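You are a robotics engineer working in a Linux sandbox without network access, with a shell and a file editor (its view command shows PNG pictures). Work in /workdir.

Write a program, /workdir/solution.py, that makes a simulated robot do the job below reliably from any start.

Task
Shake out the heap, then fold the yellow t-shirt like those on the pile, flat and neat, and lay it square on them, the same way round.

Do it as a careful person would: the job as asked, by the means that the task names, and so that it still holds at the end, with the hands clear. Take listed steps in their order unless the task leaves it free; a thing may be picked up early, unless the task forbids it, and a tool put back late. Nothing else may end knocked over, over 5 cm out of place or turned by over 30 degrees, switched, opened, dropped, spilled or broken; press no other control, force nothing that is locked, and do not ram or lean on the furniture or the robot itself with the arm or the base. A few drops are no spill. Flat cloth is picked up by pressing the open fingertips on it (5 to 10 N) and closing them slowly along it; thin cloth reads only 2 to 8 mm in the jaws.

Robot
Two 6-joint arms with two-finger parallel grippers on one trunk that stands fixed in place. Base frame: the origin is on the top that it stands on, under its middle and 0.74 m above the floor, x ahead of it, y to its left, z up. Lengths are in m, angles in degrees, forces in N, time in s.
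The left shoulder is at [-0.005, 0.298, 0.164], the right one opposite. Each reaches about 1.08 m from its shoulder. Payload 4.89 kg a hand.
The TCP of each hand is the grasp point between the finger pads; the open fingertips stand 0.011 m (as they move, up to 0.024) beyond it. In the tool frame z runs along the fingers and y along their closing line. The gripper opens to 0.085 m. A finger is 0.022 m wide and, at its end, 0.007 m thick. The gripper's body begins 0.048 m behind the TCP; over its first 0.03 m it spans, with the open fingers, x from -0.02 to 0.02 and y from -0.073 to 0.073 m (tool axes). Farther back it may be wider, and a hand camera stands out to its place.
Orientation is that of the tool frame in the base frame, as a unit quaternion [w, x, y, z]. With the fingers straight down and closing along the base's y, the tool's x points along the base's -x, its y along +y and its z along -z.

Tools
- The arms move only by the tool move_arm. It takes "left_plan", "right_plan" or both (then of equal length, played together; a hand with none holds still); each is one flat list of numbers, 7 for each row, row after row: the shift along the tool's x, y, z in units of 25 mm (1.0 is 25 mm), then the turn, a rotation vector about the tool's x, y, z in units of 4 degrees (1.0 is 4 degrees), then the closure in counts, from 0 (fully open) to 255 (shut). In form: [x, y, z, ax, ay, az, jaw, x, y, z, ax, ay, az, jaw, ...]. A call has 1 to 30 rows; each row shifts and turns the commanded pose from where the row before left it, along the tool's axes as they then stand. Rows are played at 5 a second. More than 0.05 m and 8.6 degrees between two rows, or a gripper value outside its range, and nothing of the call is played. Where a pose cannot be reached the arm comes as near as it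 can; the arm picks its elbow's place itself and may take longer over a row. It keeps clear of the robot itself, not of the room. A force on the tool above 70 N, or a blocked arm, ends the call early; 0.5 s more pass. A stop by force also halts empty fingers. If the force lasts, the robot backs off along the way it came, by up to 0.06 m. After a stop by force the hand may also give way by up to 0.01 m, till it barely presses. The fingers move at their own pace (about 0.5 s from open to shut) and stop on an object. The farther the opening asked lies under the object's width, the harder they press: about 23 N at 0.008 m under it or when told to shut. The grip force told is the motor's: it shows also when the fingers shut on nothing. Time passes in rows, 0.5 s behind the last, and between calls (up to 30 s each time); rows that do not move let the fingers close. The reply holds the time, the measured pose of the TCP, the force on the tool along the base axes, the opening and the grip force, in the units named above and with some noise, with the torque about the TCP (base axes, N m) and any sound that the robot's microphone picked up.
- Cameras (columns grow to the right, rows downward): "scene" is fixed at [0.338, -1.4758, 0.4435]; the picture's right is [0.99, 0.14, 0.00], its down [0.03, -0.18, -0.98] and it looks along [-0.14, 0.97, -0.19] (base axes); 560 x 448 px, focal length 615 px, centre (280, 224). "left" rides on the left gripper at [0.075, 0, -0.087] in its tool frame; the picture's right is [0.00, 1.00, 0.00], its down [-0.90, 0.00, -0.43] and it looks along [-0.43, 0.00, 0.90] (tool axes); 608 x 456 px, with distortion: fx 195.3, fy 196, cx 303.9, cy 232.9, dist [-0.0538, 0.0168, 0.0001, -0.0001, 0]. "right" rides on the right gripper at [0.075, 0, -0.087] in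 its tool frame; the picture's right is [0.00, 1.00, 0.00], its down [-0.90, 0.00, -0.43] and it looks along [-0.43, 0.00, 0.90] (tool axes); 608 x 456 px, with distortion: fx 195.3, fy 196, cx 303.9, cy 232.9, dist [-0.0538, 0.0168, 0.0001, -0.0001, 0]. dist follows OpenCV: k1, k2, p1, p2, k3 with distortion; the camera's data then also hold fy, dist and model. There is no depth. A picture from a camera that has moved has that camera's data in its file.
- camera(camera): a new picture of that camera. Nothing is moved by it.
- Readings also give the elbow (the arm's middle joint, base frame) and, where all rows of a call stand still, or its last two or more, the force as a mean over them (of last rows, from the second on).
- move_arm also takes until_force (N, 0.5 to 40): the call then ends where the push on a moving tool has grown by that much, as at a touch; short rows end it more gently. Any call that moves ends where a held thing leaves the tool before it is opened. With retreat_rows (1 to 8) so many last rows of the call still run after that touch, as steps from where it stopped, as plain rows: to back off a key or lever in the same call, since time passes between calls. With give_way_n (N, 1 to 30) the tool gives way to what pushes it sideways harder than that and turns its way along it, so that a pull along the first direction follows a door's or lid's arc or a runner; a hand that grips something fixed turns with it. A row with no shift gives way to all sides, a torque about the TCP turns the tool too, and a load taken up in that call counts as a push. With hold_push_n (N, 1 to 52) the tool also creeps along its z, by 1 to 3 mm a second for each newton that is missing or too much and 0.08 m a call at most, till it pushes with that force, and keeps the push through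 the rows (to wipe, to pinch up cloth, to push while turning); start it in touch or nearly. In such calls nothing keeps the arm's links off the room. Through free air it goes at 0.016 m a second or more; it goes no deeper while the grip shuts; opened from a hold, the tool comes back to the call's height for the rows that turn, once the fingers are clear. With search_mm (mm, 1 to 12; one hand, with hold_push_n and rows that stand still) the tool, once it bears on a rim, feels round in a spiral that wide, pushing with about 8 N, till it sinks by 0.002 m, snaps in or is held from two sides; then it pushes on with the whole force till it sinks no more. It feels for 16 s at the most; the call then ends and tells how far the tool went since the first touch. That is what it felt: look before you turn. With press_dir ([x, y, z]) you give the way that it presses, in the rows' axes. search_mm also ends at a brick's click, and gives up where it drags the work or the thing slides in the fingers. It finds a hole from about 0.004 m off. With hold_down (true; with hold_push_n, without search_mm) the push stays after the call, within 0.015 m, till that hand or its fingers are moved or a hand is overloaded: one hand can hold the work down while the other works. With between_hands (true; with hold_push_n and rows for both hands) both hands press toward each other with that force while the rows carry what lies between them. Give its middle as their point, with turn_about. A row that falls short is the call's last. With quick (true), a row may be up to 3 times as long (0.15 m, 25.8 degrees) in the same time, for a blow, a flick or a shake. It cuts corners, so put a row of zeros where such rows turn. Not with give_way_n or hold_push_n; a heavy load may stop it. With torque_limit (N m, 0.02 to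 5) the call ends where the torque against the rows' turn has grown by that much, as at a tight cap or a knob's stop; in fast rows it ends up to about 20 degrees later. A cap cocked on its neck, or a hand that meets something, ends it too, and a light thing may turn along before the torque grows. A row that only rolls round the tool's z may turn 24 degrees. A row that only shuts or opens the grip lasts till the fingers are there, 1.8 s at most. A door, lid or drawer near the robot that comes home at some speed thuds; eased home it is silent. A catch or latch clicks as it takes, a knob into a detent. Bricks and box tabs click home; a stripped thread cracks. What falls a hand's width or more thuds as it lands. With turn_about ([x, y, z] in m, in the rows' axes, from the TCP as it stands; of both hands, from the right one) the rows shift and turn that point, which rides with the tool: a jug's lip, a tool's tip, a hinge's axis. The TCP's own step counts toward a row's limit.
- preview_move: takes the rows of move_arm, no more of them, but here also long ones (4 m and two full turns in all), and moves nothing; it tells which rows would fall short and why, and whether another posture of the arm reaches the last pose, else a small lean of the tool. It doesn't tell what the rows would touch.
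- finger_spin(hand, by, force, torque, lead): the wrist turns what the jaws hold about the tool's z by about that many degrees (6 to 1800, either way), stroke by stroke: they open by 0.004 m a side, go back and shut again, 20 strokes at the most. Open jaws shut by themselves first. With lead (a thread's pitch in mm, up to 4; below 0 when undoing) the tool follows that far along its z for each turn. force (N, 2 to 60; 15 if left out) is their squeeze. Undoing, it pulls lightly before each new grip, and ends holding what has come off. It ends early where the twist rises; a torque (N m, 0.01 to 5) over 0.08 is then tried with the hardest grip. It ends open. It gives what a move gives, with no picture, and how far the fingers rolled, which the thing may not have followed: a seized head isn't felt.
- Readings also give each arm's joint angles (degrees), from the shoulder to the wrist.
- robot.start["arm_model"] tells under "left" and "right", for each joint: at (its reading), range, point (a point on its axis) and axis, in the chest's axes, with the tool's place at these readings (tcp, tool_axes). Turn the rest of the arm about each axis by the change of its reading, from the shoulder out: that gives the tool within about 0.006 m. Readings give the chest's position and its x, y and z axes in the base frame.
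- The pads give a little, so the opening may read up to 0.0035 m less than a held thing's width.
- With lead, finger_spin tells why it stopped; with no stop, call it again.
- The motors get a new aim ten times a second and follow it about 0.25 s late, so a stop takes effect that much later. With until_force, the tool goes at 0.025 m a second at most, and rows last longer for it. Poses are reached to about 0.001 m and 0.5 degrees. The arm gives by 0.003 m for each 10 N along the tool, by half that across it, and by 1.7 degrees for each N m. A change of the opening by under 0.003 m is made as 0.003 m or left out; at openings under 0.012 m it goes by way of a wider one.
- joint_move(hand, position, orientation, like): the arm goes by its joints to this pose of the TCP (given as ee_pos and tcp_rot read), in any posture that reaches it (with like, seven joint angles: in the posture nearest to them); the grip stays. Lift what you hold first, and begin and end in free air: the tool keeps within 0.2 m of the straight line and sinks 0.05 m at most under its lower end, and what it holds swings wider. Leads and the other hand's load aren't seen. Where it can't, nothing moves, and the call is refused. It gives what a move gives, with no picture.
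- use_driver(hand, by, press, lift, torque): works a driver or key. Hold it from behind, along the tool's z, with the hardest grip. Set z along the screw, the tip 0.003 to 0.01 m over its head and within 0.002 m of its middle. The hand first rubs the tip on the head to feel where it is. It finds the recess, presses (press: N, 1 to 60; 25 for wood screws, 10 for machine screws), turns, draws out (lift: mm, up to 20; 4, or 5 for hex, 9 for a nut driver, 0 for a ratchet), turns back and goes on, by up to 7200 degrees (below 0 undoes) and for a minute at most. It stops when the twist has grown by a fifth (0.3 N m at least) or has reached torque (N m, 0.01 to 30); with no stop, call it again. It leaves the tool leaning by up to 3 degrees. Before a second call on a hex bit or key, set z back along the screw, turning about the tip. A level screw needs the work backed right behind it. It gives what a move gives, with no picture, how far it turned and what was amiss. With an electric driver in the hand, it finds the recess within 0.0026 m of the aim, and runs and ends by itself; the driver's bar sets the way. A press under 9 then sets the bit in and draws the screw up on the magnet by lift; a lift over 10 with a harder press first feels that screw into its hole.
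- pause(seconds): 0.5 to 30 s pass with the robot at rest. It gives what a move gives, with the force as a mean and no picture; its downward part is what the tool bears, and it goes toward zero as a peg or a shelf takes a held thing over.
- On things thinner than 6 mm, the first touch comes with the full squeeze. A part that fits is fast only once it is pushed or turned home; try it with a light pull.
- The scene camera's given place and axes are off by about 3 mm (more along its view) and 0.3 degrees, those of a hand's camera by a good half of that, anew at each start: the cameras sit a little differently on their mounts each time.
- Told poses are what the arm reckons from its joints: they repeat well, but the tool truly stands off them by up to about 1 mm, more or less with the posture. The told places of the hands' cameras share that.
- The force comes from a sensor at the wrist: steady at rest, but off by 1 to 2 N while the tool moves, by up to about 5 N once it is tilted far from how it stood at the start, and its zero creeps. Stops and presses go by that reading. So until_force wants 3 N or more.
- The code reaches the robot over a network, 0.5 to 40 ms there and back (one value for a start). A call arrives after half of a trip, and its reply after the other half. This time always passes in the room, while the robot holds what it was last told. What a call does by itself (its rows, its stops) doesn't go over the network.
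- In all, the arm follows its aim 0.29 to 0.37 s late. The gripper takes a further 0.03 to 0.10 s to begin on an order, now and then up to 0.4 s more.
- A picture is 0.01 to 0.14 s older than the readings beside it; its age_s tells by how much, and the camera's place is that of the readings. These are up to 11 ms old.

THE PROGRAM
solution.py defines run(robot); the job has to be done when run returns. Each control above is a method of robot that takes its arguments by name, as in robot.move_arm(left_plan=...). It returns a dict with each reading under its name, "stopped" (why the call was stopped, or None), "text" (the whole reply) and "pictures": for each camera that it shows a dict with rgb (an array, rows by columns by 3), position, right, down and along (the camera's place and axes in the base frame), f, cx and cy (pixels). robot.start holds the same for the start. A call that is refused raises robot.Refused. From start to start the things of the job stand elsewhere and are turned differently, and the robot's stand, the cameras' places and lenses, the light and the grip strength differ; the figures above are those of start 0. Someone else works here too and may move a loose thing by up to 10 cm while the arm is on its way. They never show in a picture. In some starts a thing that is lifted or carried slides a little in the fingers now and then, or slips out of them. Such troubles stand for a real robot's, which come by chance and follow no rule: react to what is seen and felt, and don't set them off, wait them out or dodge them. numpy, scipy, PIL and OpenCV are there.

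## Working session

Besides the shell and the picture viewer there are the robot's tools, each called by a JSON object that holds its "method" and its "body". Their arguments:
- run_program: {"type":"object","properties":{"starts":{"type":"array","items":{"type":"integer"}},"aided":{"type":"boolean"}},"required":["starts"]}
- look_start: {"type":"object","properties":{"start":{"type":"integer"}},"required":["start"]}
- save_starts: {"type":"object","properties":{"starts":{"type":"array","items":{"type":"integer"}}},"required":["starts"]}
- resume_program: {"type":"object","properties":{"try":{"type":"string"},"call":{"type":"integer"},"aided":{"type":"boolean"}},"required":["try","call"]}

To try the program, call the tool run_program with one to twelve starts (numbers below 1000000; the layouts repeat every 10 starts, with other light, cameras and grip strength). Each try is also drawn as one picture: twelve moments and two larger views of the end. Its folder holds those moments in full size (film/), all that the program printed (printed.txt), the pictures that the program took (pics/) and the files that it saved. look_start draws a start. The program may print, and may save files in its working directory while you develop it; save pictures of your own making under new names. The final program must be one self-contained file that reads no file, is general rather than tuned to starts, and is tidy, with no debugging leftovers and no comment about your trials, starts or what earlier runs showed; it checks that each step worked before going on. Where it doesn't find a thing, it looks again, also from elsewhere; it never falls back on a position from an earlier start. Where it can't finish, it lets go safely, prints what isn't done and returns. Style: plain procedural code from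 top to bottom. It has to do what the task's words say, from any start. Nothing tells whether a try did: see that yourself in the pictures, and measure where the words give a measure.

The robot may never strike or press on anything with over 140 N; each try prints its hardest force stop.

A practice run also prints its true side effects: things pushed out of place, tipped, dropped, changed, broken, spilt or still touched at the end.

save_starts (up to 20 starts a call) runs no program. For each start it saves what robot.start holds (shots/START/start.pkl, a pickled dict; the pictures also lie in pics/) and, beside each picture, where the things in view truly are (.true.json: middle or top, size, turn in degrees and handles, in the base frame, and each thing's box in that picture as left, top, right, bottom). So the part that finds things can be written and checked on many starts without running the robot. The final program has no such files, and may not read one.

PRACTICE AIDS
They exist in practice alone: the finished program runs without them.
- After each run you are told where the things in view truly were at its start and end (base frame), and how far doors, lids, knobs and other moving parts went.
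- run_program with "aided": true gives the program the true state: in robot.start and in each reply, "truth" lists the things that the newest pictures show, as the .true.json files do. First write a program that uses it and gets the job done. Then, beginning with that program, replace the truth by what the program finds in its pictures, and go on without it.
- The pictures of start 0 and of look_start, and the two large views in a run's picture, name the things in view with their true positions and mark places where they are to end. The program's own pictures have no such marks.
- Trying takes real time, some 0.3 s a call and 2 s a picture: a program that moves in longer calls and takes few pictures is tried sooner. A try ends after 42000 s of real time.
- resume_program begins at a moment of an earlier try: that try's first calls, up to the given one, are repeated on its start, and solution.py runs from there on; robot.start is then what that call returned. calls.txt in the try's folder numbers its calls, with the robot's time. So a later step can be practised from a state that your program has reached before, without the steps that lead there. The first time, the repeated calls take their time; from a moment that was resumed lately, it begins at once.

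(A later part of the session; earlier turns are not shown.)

```bash
cd /workdir/dev; cat parts/d_see.py
```

```text
# ---------------------------------------------------------------- seeing

def project(picture, points):
    ray = points - picture["position"]
    depth = np.maximum(ray @ picture["along"], 1e-3)
    x, y = ray @ picture["right"] / depth, ray @ picture["down"] / depth
    square = np.minimum(x * x + y * y, 6)
    bend = 1 + picture["dist"][0] * square + picture["dist"][1] * square ** 2
    return ((x * bend * picture["f"] + picture["cx"]).astype(np.float32),
            (y * bend * picture["fy"] + picture["cy"]).astype(np.float32))


def morph(mask, operation, radius):
    kernel = cv2.getStructuringElement(cv2.MORPH_ELLIPSE, (2 * round(radius / CELL) + 1,) * 2)
    return cv2.morphologyEx(mask.astype(np.uint8), operation, kernel) > 0


def cells(points):
    return (points - GRID[0, 0]) / CELL


def signed_distance(mask):
    """For each cell, how far it lies outside of the mask (m); negative inside."""
    outside = cv2.distanceTransform((~mask).astype(np.uint8), cv2.DIST_L2, 5)
    inside = cv2.distanceTransform(mask.astype(np.uint8), cv2.DIST_L2, 5)
    return CELL * np.where(mask, 0.5 - inside, outside - 0.5)


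def sample(field, points):
    return ndimage.map_coordinates(field, cells(points).T, order=1, mode="nearest")


def filled(polygon):
    corners = np.round(16 * cells(polygon)[:, ::-1]).astype(np.int32)
    return cv2.fillPoly(np.zeros(GRID.shape[:2], np.uint8), [corners], 1, shift=4) > 0


def top_view(picture, height):
    """The picture laid on the table's grid at this height, sorted into colours."""
    column, row = project(picture, np.dstack([GRID, np.full(GRID.shape[:2], height)]))
    rows, columns = picture["rgb"].shape[:2]
    seen = (column > 1) & (column < columns - 2) & (row > 1) & (row < rows - 2)
    rgb = cv2.remap(picture["rgb"], column, row, cv2.INTER_LINEAR).astype(np.float32)
    rgb = cv2.GaussianBlur(rgb, (0, 0), 0.6) + 4
    table = seen & (rgb.max(2) < 1.35 * rgb.min(2)) & (rgb.sum(2) > 150)
    if table.sum() < 100:
        raise Trouble("the camera does not see the table")
    red, green, blue = np.moveaxis(rgb / np.median(rgb[table], 0), 2, 0)
    warm = seen & (red > 1.6 * blue) & (red > 0.3)
    red_band = morph(warm & (green < 0.58 * red), cv2.MORPH_OPEN, 0.004)
    blue_band = seen & (blue > 1.22 * red) & (green < 1.38 * red) & (blue > 0.4) & (signed_distance(red_band) < 0.07)
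    blue_band = morph(blue_band, cv2.MORPH_OPEN, 0.004)
    stripes = morph(red_band | blue_band, cv2.MORPH_CLOSE, 0.026)
    cloth = ndimage.binary_fill_holes(morph(warm | stripes, cv2.MORPH_CLOSE, 0.006))
    return {"cloth": morph(cloth, cv2.MORPH_OPEN, 0.004), "red": red_band, "blue": blue_band, "seen": seen,
            "dark": morph(red + green + blue < 1.15, cv2.MORPH_DILATE, 0.004),
            "eye": np.array(picture["position"]), "height": height}


def patches(view, without=False):
    """The separate pieces of cloth in a view, the largest first."""
    labels, count = ndimage.label(morph(view["cloth"] & ~np.bool_(without), cv2.MORPH_OPEN, 0.004))
    found = []
    for label in range(1, count + 1):
        mask = labels == label
        if mask.sum() * CELL ** 2 < 0.006:
            continue
        contour = max(cv2.findContours(mask.astype(np.uint8), cv2.RETR_EXTERNAL, cv2.CHAIN_APPROX_NONE)[0], key=len)
        found.append({"points": GRID[mask], "outline": GRID[contour[::4, 0, 1], contour[::4, 0, 0]],
                      "distance": signed_distance(mask), "red": GRID[mask & view["red"]], "blue": GRID[mask & view["blue"]],
                      "centre": GRID[mask].mean(0), "area": mask.sum() * CELL ** 2,
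                      "whole": view["seen"][morph(mask, cv2.MORPH_DILATE, 0.004)].all()})
    return sorted(found, key=lambda patch: -patch["area"])


def measure(patch, rough):
    """A patch as a box that is headed roughly this way: where its ends are, its size and how ragged it is."""
    points, direction, middle = patch["points"], rough, patch["centre"]
    for _ in range(3):
        along, across = (points - middle) @ heading(direction), (points - middle) @ heading(direction + 90)
        stations = np.linspace(along.min() + 0.025, along.max() - 0.04, 14)
        slices = [across[np.abs(along - station) < 0.004] for station in stations]
        low, high = np.array([s.min(initial=1) for s in slices]), np.array([s.max(initial=-1) for s in slices])
        slope, offset = stats.theilslopes((low + high) / 2, stations)[:2]
        middle = middle + offset * heading(direction + 90)
        direction += np.degrees(np.arctan(slope))
    width = np.median(high - low) + CELL / 2
    back = np.median([along[np.abs(across - lane * width) < 0.004].min(initial=0) for lane in (-0.3, -0.15, 0, 0.15, 0.3)])
    front = np.mean([along[across * side > 0].max(initial=0) for side in (1, -1)])
    return {"heading": direction, "back": middle + back * heading(direction), "length": front - back, "width": width,
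            "centre": middle + (back + front) / 2 * heading(direction),
            "ragged": max(np.abs(across).max() - width / 2, back - along.min()),
            "fill": patch["area"] / (width * (front - back))}


def corners(box):
    along, across = heading(box["heading"]) * box["length"] / 2, heading(box["heading"] + 90) * box["width"] / 2
    return box["centre"] + np.array([along + across, along - across, -along - across, across - along])


def print_pose(patch, rough):
    """The middle of the print's red band, and the heading square to the band that is nearest to this one."""
    axis = bearing(np.linalg.eigh(np.cov(patch["red"].T))[1][:, 0])
    return patch["red"].mean(0), nearest_way(axis, rough)


def as_packet(patch):
    """A folded shirt's box, headed toward its collar, or None if the patch is no folded shirt."""
    if len(patch["red"]) * CELL ** 2 < 0.0012:
        return None
    red = patch["red"].mean(0)
    middle, axis = print_pose(patch, bearing(red - patch["blue"].mean(0) if len(patch["blue"]) > 50 else patch["centre"] - red))
    box = measure(patch, wrap(axis))
    box["print"] = middle, wrap(axis)
    squarish = 0.9 < box["length"] / box["width"] < 1.7
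    return box if patch["whole"] and squarish and box["fill"] > 0.85 and box["ragged"] < 0.03 else None


def pile_shadow(view):
    """The cells of a view that the pile covers."""
    foot = corners(state["pile"])
    eye = view["eye"]
    top = eye[:2] + (foot - eye[:2]) * (eye[2] - view["height"]) / (eye[2] - PILE_TOP)
    hull = cv2.convexHull(np.vstack([foot, top]).astype(np.float32))[:, 0]
    return morph(filled(hull), cv2.MORPH_DILATE, 0.012)


def place(pose, points):
    """Where points of the pattern lie for a pose (x, y, collar's heading, then perhaps a fold line)."""
    points = np.array(points, float)
    if len(pose) > 3:
        normal = heading(pose[3])
        points = points - 2 * np.maximum(points @ normal - pose[4], 0)[..., None] * normal
    return pose[:2] + points @ np.array([heading(pose[2] - 90), -heading(pose[2])])


def misfit(pose, patch):
    """Distances from the patch's outline to the pattern's, and of the pattern's beyond the patch."""
    points = (patch["outline"] - pose[:2]) @ np.array([heading(pose[2] - 90), -heading(pose[2])]).T
    distance = sample(state["pattern"], points + PATTERN_ORIGIN)
    if len(pose) > 3:
        normal = heading(pose[3])
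        beyond = points @ normal - pose[4]
        mirrored = sample(state["pattern"], points - 2 * beyond[:, None] * normal + PATTERN_ORIGIN)
        distance = np.maximum(np.minimum(distance, mirrored), beyond)
    return np.concatenate([distance + CELL / 2, np.maximum(sample(patch["distance"], place(pose, state["rim"])), 0)])


def settle(pose, gaps):
    """The nearest pose at which these gaps are least, and their root mean square there."""
    scale = np.array([0.01, 0.01, 3, 3, 0.01])[:len(pose)]
    shift = optimize.least_squares(lambda s: gaps(pose + (s - 50) * scale), np.full(len(pose), 50.0),
                                   diff_step=1e-3, loss="soft_l1", f_scale=0.004, max_nfev=25).x
    pose = pose + (shift - 50) * scale
    return pose, np.sqrt(np.mean(gaps(pose) ** 2))


def refine(pose, patch):
    return settle(pose, lambda trial: misfit(trial, patch))


def recognise(patch, folds):
    """Fit the pattern to a patch, starting from each of these fold lines; an empty one stands for none."""
    fits = []
    for fold in folds:
        guesses = []
        for direction in range(0, 360, 15):
            pose = np.array([0, 0, direction, *fold], float)
            pose[:2] = patch["centre"] - place(pose, state["rim"]).mean(0)
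            guesses.append(pose)
        guesses.sort(key=lambda guess: np.abs(misfit(guess, patch)).sum())
        fits += [refine(guess, patch) for guess in guesses[:3]]
    return min(fits, key=lambda fit: fit[1])


def find_hem(patch):
    """The pattern's pose if an end of the patch is the straight hem with its two square corners, else None."""
    rim = state["rim"][state["rim"][:, 1] > HEM[1] - 0.065]

    def gaps(pose):
        return sample(patch["distance"], place(pose, rim))

    guesses = []
    for direction in range(0, 360, 4):
        along, across = patch["outline"] @ heading(direction), patch["outline"] @ heading(direction + 90)
        end = across[along < along.min() + 0.04]
        top = (along.min() + HEM[1]) * heading(direction) + (end.min() + end.max()) / 2 * heading(direction + 90)
        guesses.append(np.append(top, direction))
    fits = [settle(guess, gaps) for guess in sorted(guesses, key=lambda guess: np.abs(gaps(guess)).sum())[:4]]
    pose, error = min(fits, key=lambda fit: fit[1])
    return pose if error < 0.0048 else None


def tip_near(patch, point, outward):
    """The point of the outline near this one that stands out farthest."""
    offsets = patch["outline"] - point
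    return patch["outline"][np.argmax(offsets @ outward - 8 * dot(offsets, offsets))]


def draw_pattern():
    half = np.array([(0.0, 0.016), (0.03, 0.012), NECK, SHOULDER, SLEEVE, CUFF, ARMPIT, HEM])
    polygon = np.vstack([half, half[:0:-1] * [-1, 1]])
    state["pattern"] = signed_distance(filled(polygon + PATTERN_ORIGIN))
    state["rim"] = np.vstack([np.linspace(a, b, int(np.linalg.norm(b - a) / 0.015) + 1, endpoint=False)
                              for a, b in zip(polygon, np.roll(polygon, -1, 0))])
```

```bash
cd /workdir/dev; cat parts/e_steps.py
```

```text
# ---------------------------------------------------------------- looking for things

def photo(hand):
    return state["robot"].camera(camera=HANDS[hand])["pictures"][HANDS[hand]]


def look(spot, height=0.41):
    """Bring a free hand's camera over a spot of the table and take a picture."""
    hand = 1 if state["holding"][0] else 0
    x = np.clip(spot[0] - 0.02, 0.22, 0.42)
    roll = max(0.0, 4 + np.degrees(np.arctan2(x - spot[0], height + 0.1)))
    pose = pose_at((x + 0.075 - 0.002 * roll, np.clip(spot[1], -0.25, 0.3 if x > 0.3 else 0.15)), height, 0, 0, roll, 0.085)
    travel(choose([{hand: [pose]}], [VIEW], either_way=False)[1][0])
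    return photo(hand)


def find_pile():
    """Look for the pile, where it was last seen and then elsewhere; returns the picture that shows it."""
    spots = [state["pile"]["centre"]] if "pile" in state else []
    for spot in spots + [(0.13, 0.15), (0.13, -0.15), (0.42, 0.2), (0.42, -0.2)]:
        for _ in range(2):
            picture = look(spot, 0.33)
            boxes = [box for box in map(as_packet, patches(top_view(picture, PILE_TOP - 0.004))) if box]
            if not boxes:
                break
            box = min(boxes, key=lambda box: np.linalg.norm(box["centre"] - spot))
            if np.linalg.norm(box["centre"] - spot) < 0.08:
                state["pile"] = box
                return picture
            spot = box["centre"]
    raise Trouble("the pile is not to be seen")


def shirt_in(picture, height=0.004):
    view = top_view(picture, height)
    return next(iter(patches(view, pile_shadow(view))), None)


def find_shirt(spot, height=0.004):
    """Look at the shirt from right above it, beginning at this spot."""
    others = [(0.42, -0.15), (0.15, -0.2), (0.42, 0.3), (0.15, 0.2)]
    for _ in range(6):
        shirt = shirt_in(look(spot), height)
        if shirt and shirt["whole"] and np.linalg.norm(shirt["centre"] - spot) < 0.14:
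            return shirt
        if shirt:
            spot = shirt["centre"]
        elif others:
            spot = others.pop(0)
    raise Trouble("the shirt is not to be seen")


def still_there(shirt, hand, height):
    """Whether the cloth under a hovering hand lies as it did in the last look."""
    view = top_view(photo(hand), height + 0.006)
    near = view["seen"] & ~view["dark"] & (np.linalg.norm(GRID - state["poses"][hand, :2], axis=-1) < 0.06)
    inside, outside = near & (shirt["distance"] < -0.008), near & (shirt["distance"] > 0.03)
    return (inside & ~view["cloth"]).sum() + (outside & view["cloth"]).sum() < 0.35 * near.sum() + 1


def take(shirt, options, freedom, thick=False):
    """Pinch the shirt where the best option begins; returns its hands and the key poses that follow."""
    option, keys = choose(options, freedom)
    hands = [hand for hand in sorted(option) if not state["holding"][hand]]
    hover = keys[0].copy()
    hover[hands, 2] += 0.13 if thick else 0.08
    travel(hover)
    if not still_there(shirt, hands[0], keys[0, hands[0], 2]):
        raise Trouble("the shirt is no longer where it was seen")
    pinch(keys[0], hands, thick)
    keys[1:, sorted(option), 6] = 0
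    return sorted(option), keys[1:]


# ---------------------------------------------------------------- shaking out

def end_grip(shirt, end):
    """A point just inside an end of the shirt, and the heading from the end to it."""
    inward = unit(shirt["points"][np.linalg.norm(shirt["points"] - end, axis=1) < 0.06].mean(0) - end)
    return end + 0.02 * inward, bearing(inward)


def far_ends(shirt, origin):
    """Ends of the shirt that lie apart from each other, those farthest from the origin first."""
    outline, ends = shirt["outline"], []
    for point in outline[np.argsort(-np.linalg.norm(outline - origin, axis=1))]:
        if all(np.linalg.norm(point - end) > 0.06 for end in ends):
            ends.append(point)
    return ends[:8]


def third_corner(shirt):
    """If the shirt lies doubled between two far ends, the corner that stands off from that line."""
    first = far_ends(shirt, shirt["centre"])[0]
    span = far_ends(shirt, first)[0] - first
    off = np.abs((shirt["outline"] - first) @ heading(bearing(span) + 90))
    return [shirt["outline"][off.argmax()]] if np.linalg.norm(span) > 0.4 and off.max() > 0.1 else []


def trailing_stroke(hand):
    """From high up, down and across the table, so that what hangs from the hand comes to lie behind it."""
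    side = SIDE[hand]
    return [pose_at((0.45, -0.15 * side), 0.565, -90 * side, 0, -50),
            pose_at((0.45, 0.1 * side), 0.3, -90 * side, 0, -20),
            pose_at((0.45, 0.4 * side), 0.025, -90 * side, 0, -10)]


def draw_out(shirt, choices, thick=False):
    """Lift the shirt by one end, shake it and lay it out at full length.  The hand keeps its hold."""
    options = []
    for hand, end in choices:
        point, inward = end_grip(shirt, end)
        turn = nearest_way(inward, -70 * SIDE[hand])
        options.append({hand: [pose_at(point, 0, turn, gap=0.06), pose_at(point, 0.15, turn)] + trailing_stroke(hand)})
    hands, keys = take(shirt, options, [(0, 0, 0, 15, 0, 6), LOOSE, LOOSE, LOOSE, SET_DOWN], thick)
    lift_and_shake(keys[:2], hands)
    follow(keys[2:], step=0.06, quick=True)
    return hands[0]


def lay_down(keys, onward):
    """Lift the shirt with both hands, draw it taut, shake it and lay it down along the keys."""
    width, held = spacing(keys[2]), spacing(state["poses"])
    lifting = spaced(keys[:3], min(held, width))
    if held < width - 0.012:
        follow(lifting, step=0.07, quick=True)
        if follow(keys[2:3], until_force=3):
            width = spacing(state["poses"]) - 0.012
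        lifting = spaced(keys[2:3], width)
    lift_and_shake(lifting, [0, 1])
    follow(spaced(keys[3:], width), step=0.04)
    let_go([0, 1], onward)


def spread_between_ends(shirt, end):
    """With one end held, take the other and lay the shirt down doubled along that line."""
    point, inward = end_grip(shirt, end)
    option = {}
    for hand, side in enumerate(SIDE):
        start = state["poses"][hand]
        if not state["holding"][hand]:
            start = pose_at(point, 0, nearest_way(inward, -90 * side), gap=0.06)
        turn = -90 * side - 10
        path = [((0.42, 0.0), 0.32, -15), ((0.29, -0.04), 0.43, -20), ((0.24, -0.04), 0.33, -20),
                ((0.4, -0.08), 0.17, -15), ((0.545, -0.11), 0.02, -10)]
        option[hand] = [start, pose_at(start, 0.12, start[3])] + [
            pose_at(middle + 0.265 * side * heading(80), z, turn, 0, roll) for middle, z, roll in path]
    lay_down(take(shirt, [option], [(0, 0, 0, 15, 0, 6)] + [CARRY] * 5 + [SET_DOWN])[1], None)


def shake_out(shirt, choices):
    """Hang the shirt by an end, then by its lowest end, and so on, till it is held across its longest span."""
    state["lays"] = []
    for lift in range(3):
        holder = draw_out(shirt, choices, thick=lift == 0 and shirt["area"] < 0.06)
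        held = state["poses"][holder, :2].copy()
        shirt = find_shirt((0.45, 0.15 * SIDE[holder]))
        ends = far_ends(shirt, held)
        if np.linalg.norm(ends[0] - held) > LONG_SPAN or lift == 2:
            return spread_between_ends(shirt, ends[0])
        let_go([holder])
        choices = [(1 - holder, end) for end in ends[:2]]


def side_grips(shirt, pose, side):
    """Where the inner finger goes at the sleeve's tip and the hem's corner of a side, with the ways out and up."""
    grips, marks = [], np.array([SLEEVE, HEM]) * [side, 1]
    for mark, slant, rise in zip(marks, (0, -1), (-0.003, 0.017)):
        tip, inner, lower = place(pose, mark + [(0, 0), (-0.002 * side, 0), (0, 0.002)])
        outward, upward = unit(tip - inner), unit(tip - lower)
        if at_fold(pose, mark):
            tip = tip_near(shirt, tip, unit(tip - shirt["centre"]))
            way = end_grip(shirt, tip)[1]
            up = nearest_way(way + 90, bearing(np.subtract(*place(pose, marks))))
            grips.append((tip + min(BITE, 0.028) * heading(way), -heading(way), heading(up)))
        else:
            tip = tip_near(shirt, tip, unit(outward + slant * upward))
            grips.append((tip - BITE * outward + rise * upward, outward, upward))
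    return grips


def spreading_place():
    """The pose in which the shirt is to be spread, clear of the pile."""
    pose, pile = SPREAD_POSE.copy(), signed_distance(filled(corners(state["pile"])))
    while pose[1] > 0.02 and sample(pile, place(pose, state["rim"])).min() < 0.015:
        pose[1] -= 0.01
    return pose


def lay_sideways(shirt, pose, side):
    """Hang the shirt by the sleeve and hem of one side and lay it down flat where it is to be folded."""
    goal = spreading_place()
    ends = np.array([(SLEEVE[0] - BITE, SLEEVE[1] + 0.003), (HEM[0] - BITE, HEM[1] - 0.017)])
    paths = ([(0.36, 0.38), (0.48, 0.53), (0.48, 0.47), (0.35, 0.37), (0.21, 0.25), (0.07, 0.1), (0, LAY_HEIGHT)],
             [(0.27, 0.31), (0.35, 0.445), (0.35, 0.385), (0.31, 0.29), (0.195, 0.19), (0.065, 0.075), (0, LAY_HEIGHT)])
    option = {}
    for hand, (inner, outward, upward) in enumerate(side_grips(shirt, pose, side)):
        turn = goal[2] - 180 + wrap(bearing(upward) - goal[2])
        option[hand] = [pose_at(inner + GAP / 2 * outward, 0, turn, gap=GAP), pose_at(inner - 0.02 * outward, 0.1, turn)]
        for (behind, z), lean in zip(paths[hand], (0, 0, 0, 0, -10, -12, -10)):
            option[hand].append(pose_at(place(goal, ends[hand] - [behind, 0]), z, goal[2] - 180, lean))
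    lay_down(take(shirt, [option], [ON_CLOTH] + [CARRY] * 7 + [SET_DOWN])[1], goal[2] - 90)
    state["lays"].append("side")


def lay_by_hem(shirt, pose, face_up):
    """Hang the shirt by its hem and lay it on its front.  A drape the other way first sets the sleeves trailing."""
    goal, upward = spreading_place(), heading(pose[2])
    grips = []
    for side in SIDE:
        outward = side * heading(pose[2] - 90)
        corner = tip_near(shirt, place(pose, [(side * HEM[0], HEM[1])])[0], unit(outward - upward))
        grips.append(corner - 0.017 * outward + (BITE - GAP / 2) * upward)
    path = [(0.5, DRAPE, 0.47), (0.75, DRAPE, 0.46), (1, DRAPE, 0.42), (1, 0, 0.42 - DRAPE), (1, -0.03, 0.44), (1, -0.03, 0.4),
            (1, 0.06, 0.31), (1, 0.18, 0.21), (1, 0.33, 0.088), (1, HEM[1] - BITE, LAY_HEIGHT)]
    route = [(share, place(goal, [(0, down)])[0], z) for share, down, z in path]
    route.insert(0, (0.25, (np.mean(grips, 0) + route[0][1]) / 2, 0.32))
    options = []
    for order in (-1, 1) if face_up else (1, -1):
        starts = grips[::order]
        first = 90 + wrap(pose[2] - 90 * order - 90)
        last = goal[2] + 90 * order * (1 if face_up else -1)
        option = {}
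        for hand, (start, side) in enumerate(zip(starts, SIDE)):
            option[hand] = [pose_at(start, 0, first, gap=GAP), pose_at(start + 0.03 * upward, 0.1, first)]
            for share, middle, z in route:
                turn = first + share * (last - first)
                option[hand].append(pose_at(middle + side * (HEM[0] - 0.017) * heading(turn), z, turn))
        options.append(option)
    lay_down(take(shirt, options, [ON_CLOTH] + [CARRY] * 11 + [SET_DOWN])[1], goal[2] + 180)
    state["lays"].append("hem")


def at_fold(pose, corner):
    """Whether the shirt is doubled along a line through this corner of the pattern."""
    return len(pose) > 3 and abs(corner @ heading(pose[3]) - pose[4]) < 0.035


def lies_free(pose, corner):
    """Whether no other part of a doubled shirt lies over or under this corner of the pattern."""
    point = corner - [np.sign(corner[0]) * BITE, 0]
    other = point - 2 * (point @ heading(pose[3]) - pose[4]) * heading(pose[3])
    return at_fold(pose, corner) or sample(state["pattern"], other[None] + PATTERN_ORIGIN)[0] > 0.01


def shows(shirt, pose, corner):
    """Whether the outline reaches out to this corner of the pattern."""
    return sample(shirt["distance"], place(pose, [corner]))[0] < 0.06


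def is_flat(shirt, pose):
    """Whether the outline is the pattern's.  The sleeves end up inside, so each further lay asks less of them."""
    gaps = sample(shirt["distance"], place(pose, state["rim"]))
    body = np.abs(state["rim"][:, 0]) <= ARMPIT[0]
    return (np.sqrt(np.mean(gaps[body] ** 2)) < 0.005 and gaps[body].max() < 0.02
            and gaps[~body].max() < 0.03 + 0.015 * state["lays"].count("hem"))


def ways_to_lay(shirt, pose, error, face_up):
    """The lays that the shirt's outline allows, the most promising first, and the free corners."""
    tips = [np.array(corner) * [side, 1] for corner in (SLEEVE, HEM) for side in (1, -1)]
    if error < (0.035 if state["lays"] else 0.016):
        free = [shows(shirt, pose, tip) for tip in tips]
    else:
        pose, error = recognise(shirt, FOLD_LINES)
        free = [error < 0.0115 and lies_free(pose, tip) for tip in tips]
    sides = [side for i, side in enumerate((1, -1)) if free[i] and free[i + 2]]
    ways = [(lay_sideways, pose, side) for side in (sides[::-1] if face_up else sides)]
    hem = find_hem(shirt)
    if hem is not None:
        ways.insert(len(ways) if state["lays"][-1:] == ["hem"] and not face_up else 0, (lay_by_hem, hem, face_up))
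    return ways, [tip_near(shirt, tip, unit(tip - shirt["centre"])) for tip in place(pose, tips)[free]]


def next_spreading_step(shirt):
    """Do what brings the shirt nearer to lying flat on its front; returns its pose once it does."""
    pose, error = recognise(shirt, [()])
    goal = spreading_place()
    face_up = len(shirt["red"]) * CELL ** 2 > 0.0008
    placed = np.linalg.norm(pose[:2] - goal[:2]) < 0.07 and abs(wrap(pose[2] - goal[2])) < 15
    if placed and not face_up and is_flat(shirt, pose):
        return pose
    ways, ends = ways_to_lay(shirt, pose, error, face_up)
    for lay, *how in ways if len(state["lays"]) < 6 else []:
        try:
            return lay(shirt, *how)
        except OutOfReach:
            pass
    ends += third_corner(shirt) + far_ends(shirt, shirt["centre"])
    choices = [(hand, end) for end in ends for hand in (0, 1)]
    shake_out(shirt, np.roll(np.array(choices, object), -state["setbacks"], 0))


# ---------------------------------------------------------------- folding

def fold_over(shirt, starts, ends, rise, lean, height, orders):
    """Pinch the shirt at two points and carry them over in an arc to two others."""
    way = unit((ends - starts).sum(0))
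    phases = np.linspace(0, 1, 6)
    strokes = []
    for start, end in zip(starts, ends):
        start = start - GAP / 2 * way
        strokes.append([pose_at(start + (end - start) * (1 - np.cos(np.pi * t)) / 2,
                                rise * np.linalg.norm(end - start) / 2 * np.sin(np.pi * t) + height * t,
                                bearing(way) - 90, -lean * np.clip(1.7 * t - 0.7, 0, 1), gap=GAP) for t in phases])
    options = [dict(zip(order, strokes)) for order in orders]
    follow(take(shirt, options, [ON_CLOTH] + [CARRY] * 4 + [SET_DOWN])[1], step=0.03)
    let_go([0, 1], bearing(way))


def fold_side(shirt, pose, side):
    """Fold a sleeve and its side over the back; returns the shirt and its pose afterwards."""
    starts = np.array([grip[0] for grip in side_grips(shirt, pose, side)])
    outward = side * heading(pose[2] - 90)
    beyond = (starts - pose[:2]) @ outward - state["pile"]["width"] / 2
    fold_over(shirt, starts, starts - (2 * beyond[:, None] - SIDE_ALLOWANCE) * outward, 0.8, 40, 0.014, [(0, 1)])
    return find_shirt(shirt["centre"], 0.006)


def fold_in_half(shirt, strip):
    """Fold the collar down to the hem, so that the front comes up."""
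    upward, across = heading(strip["heading"]), heading(strip["heading"] + 90)
    lanes = strip["back"] + np.outer([1, -1], across) * (strip["width"] / 2 - 0.02)
    depth = BITE + 0.011
    landing = strip["length"] - 2 * state["pile"]["length"] - HALF_ALLOWANCE + depth
    fold_over(shirt, lanes + (strip["length"] - depth) * upward, lanes + landing * upward, 0.7, 32, 0.022, [(0, 1), (1, 0)])
    return find_shirt(strip["back"] + 0.1 * upward, 0.012)


def fold(shirt, pose):
    """Fold the flat shirt like those on the pile, checking each fold."""
    pile = state["pile"]
    shirt = fold_side(shirt, pose, -1)
    pose, error = refine(np.append(pose, [180, pile["width"] / 2]), shirt)
    check(error < 0.012 and abs(pose[4] - pile["width"] / 2) < 0.03, "the first side did not fold over cleanly")
    shirt = fold_side(shirt, pose[:3], 1)
    strip = measure(shirt, pose[2])
    check(abs(strip["width"] - pile["width"]) < 0.02 and strip["ragged"] < 0.018, "the second side did not fold over cleanly")
    return fold_in_half(shirt, strip)


def neat_packet(shirt):
    """The shirt's box if it lies folded to the size of the pile, else None."""
    packet = as_packet(shirt)
    if packet and packet["ragged"] < 0.018 and all(abs(packet[k] - state["pile"][k]) < 0.025 for k in ("width", "length")):
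        return packet


# ---------------------------------------------------------------- stacking

def draw_onto_pile(patch, packet, approach):
    """Pinch the folded edge near its corners, and draw it by way of the approach over the pile to its back edge.

    The approach is a list of (middle of the edge, the collar's heading, height), the first of them on the shirt.
    """
    pile = state["pile"]
    onward = heading(pile["heading"])
    end = pile["centre"] + (PACKET_LEAD - packet["length"] / 2) * onward
    route = approach + [(end + short * onward, pile["heading"], PILE_TOP + above)
                        for short, above in ((0.2, 0.035), (0.11, 0.03), (0.04, 0.024), (0, 0.012))]
    leans = [0] + [15] * (len(route) - 4) + [10, 0, 0]
    freedom = [(0, 0, 0, 3, 3, 3)] + [(0, 0, 0, 8, 20, 20)] * (len(route) - 1)

    def strokes(lanes):
        return [{hand: [pose_at(middle + lane * heading(way + 90), z, way + 90, -lean, gap=PACKET_GAP)
                        for (middle, way, z), lean in zip(route, leans)] for hand, lane in lanes.items()}]

    try:
        hands, keys = take(patch, strokes(dict(enumerate(PACKET_LANE))), freedom, thick=True)
    except OutOfReach:
        hands, keys = take(patch, strokes({1: 0.0}), freedom, thick=True)
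    follow(keys, step=0.035)
    let_go(hands, pile["heading"] + 180 if PACKET_STROKE else None, PACKET_STROKE)


def round_to_pile(packet):
    """The way on which the shirt follows its folded edge like a trailer, round to the pile's front."""
    pile = state["pile"]
    first, last = -heading(packet["heading"]), -heading(pile["heading"])
    start = packet["back"] - TRAIL * first
    end = pile["back"] - (pile["length"] + 0.03 + TRAIL) * last
    reach = np.linalg.norm(end - start)
    curve = interpolate.CubicHermiteSpline([0, 1], [start, end], [0.7 * reach * first, 1.3 * reach * last])
    phases = np.linspace(0, 1, 10)
    ways = np.degrees(np.unwrap([np.radians(bearing(-way)) for way in curve(phases, 1)]))
    points = curve(phases) + (TRAIL - PACKET_BITE) * unit(curve(phases, 1))
    return list(zip(points, ways, [0] + [0.025] * 7 + [0.035, 0.07]))


def off_the_pile(box):
    """The way on which the shirt is lifted off the pile by its folded edge and laid down before it."""
    pile = state["pile"]
    start, onward = box["back"] + PACKET_BITE * heading(box["heading"]), heading(pile["heading"])
    path = ((0.07, 0.13), (0.2, 0.28), (0.43, 0.29), (0.43, 0.22), (0.33, 0.13), (0.25, 0.08))
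    return [(start, box["heading"], PILE_TOP)] + [(pile["back"] + ahead * onward, pile["heading"], z) for ahead, z in path]


def packet_on_pile(packet):
    """Look at the pile; returns the patch there and the box of the folded shirt on it, found by its print."""
    pile = state["pile"]
    found = [patch for patch in patches(top_view(look(pile["centre"], 0.35), PILE_TOP + 0.016)) if len(patch["red"]) > 200]
    check(found, "the folded shirt is not to be seen on the pile")
    middle, axis = print_pose(found[0], pile["heading"])
    turn = axis - packet["print"][1]
    box = dict(packet, heading=wrap(packet["heading"] + turn), print=(middle, axis))
    for name in ("centre", "back"):
        offset = packet[name] - packet["print"][0]
        box[name] = middle + offset[0] * heading(turn) + offset[1] * heading(turn + 90)
    return found[0], box


def overhang(box):
    """How far the corners of a box are from those of the pile, along the pile's edges."""
    axes = np.array([heading(state["pile"]["heading"]), heading(state["pile"]["heading"] + 90)])
    return np.abs((corners(box) - corners(state["pile"])) @ axes.T).max()


def check(good, otherwise):
    if not good:
        raise Trouble(otherwise)
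```

```bash
cd /workdir/dev; cat parts/f_run.py; echo ------; cat parts/z_a.py; echo -----; cat parts/z_log.py
```

```text
# ---------------------------------------------------------------- the job

def put_down():
    """Lay down whatever the hands still hold, and let go of it."""
    held = [hand for hand in (0, 1) if state["holding"][hand] and has_cloth(hand)]
    state["holding"] = [hand in held for hand in (0, 1)]
    try:
        if held and state["poses"][held, 2].max() > 0.14:
            if len(held) == 2:
                let_go([held.pop()])
            stroke = [state["poses"][held[0]]] + trailing_stroke(held[0])
            keys = choose([{held[0]: stroke}], [FIXED, LOOSE, LOOSE, SET_DOWN])[1]
            travel(keys[0])
            follow(keys[1:])
        elif held:
            low = state["poses"].copy()
            on_pile = signed_distance(filled(corners(state["pile"])))
            low[held, 2] = np.minimum(low[held, 2], 0.03 + PILE_TOP * (sample(on_pile, low[held, :2]) < 0.06))
            follow([low], hands=held)
    finally:
        if held:
            let_go(held)


def one_round(spot):
    """Look at the shirt and take the job one stage further, noting what is still undone."""
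    shirt = find_shirt(spot)
    packet = neat_packet(shirt)
    if not packet:
        state["undone"] = "the shirt is not spread out, not folded and not on the pile"
        pose = next_spreading_step(shirt)
        if pose is None:
            return
        state["undone"] = "the shirt is not folded neatly and not on the pile"
        shirt = fold(shirt, pose)
        packet = neat_packet(shirt)
        check(packet, "the folded shirt is not neat")
    state["undone"] = "the folded shirt does not lie square on the pile"
    find_pile()
    draw_onto_pile(shirt, packet, round_to_pile(packet))
    for _ in range(3):
        patch, box = packet_on_pile(packet)
        if overhang(box) < SQUARE:
            state["undone"] = None
            return
        draw_onto_pile(patch, box, off_the_pile(box))


def run(robot):
    begin(robot)
    draw_pattern()
    state["undone"], spot = "the pile was not found", None
    for _ in range(ROUNDS):
        try:
            put_down()
            if not state["undone"] or state["reply"]["clock"] > PATIENCE:
                break
            if spot is None:
                heap = shirt_in(find_pile(), 0.02)
                spot = heap["centre"] if heap else (0.15, -0.2)
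            else:
                spot = (0.41, -0.1)
            one_round(spot)
        except (Trouble, robot.Refused) as trouble:
            print("Going back a step:", trouble)
            state["setbacks"] += 1
    try:
        put_down()
    except (Trouble, robot.Refused) as trouble:
        print("While letting go:", trouble)
    if state["undone"]:
        print("Not done:", state["undone"])
------
-----cat: parts/z_a.py: No such file or directory
cat: parts/z_log.py: No such file or directory
```

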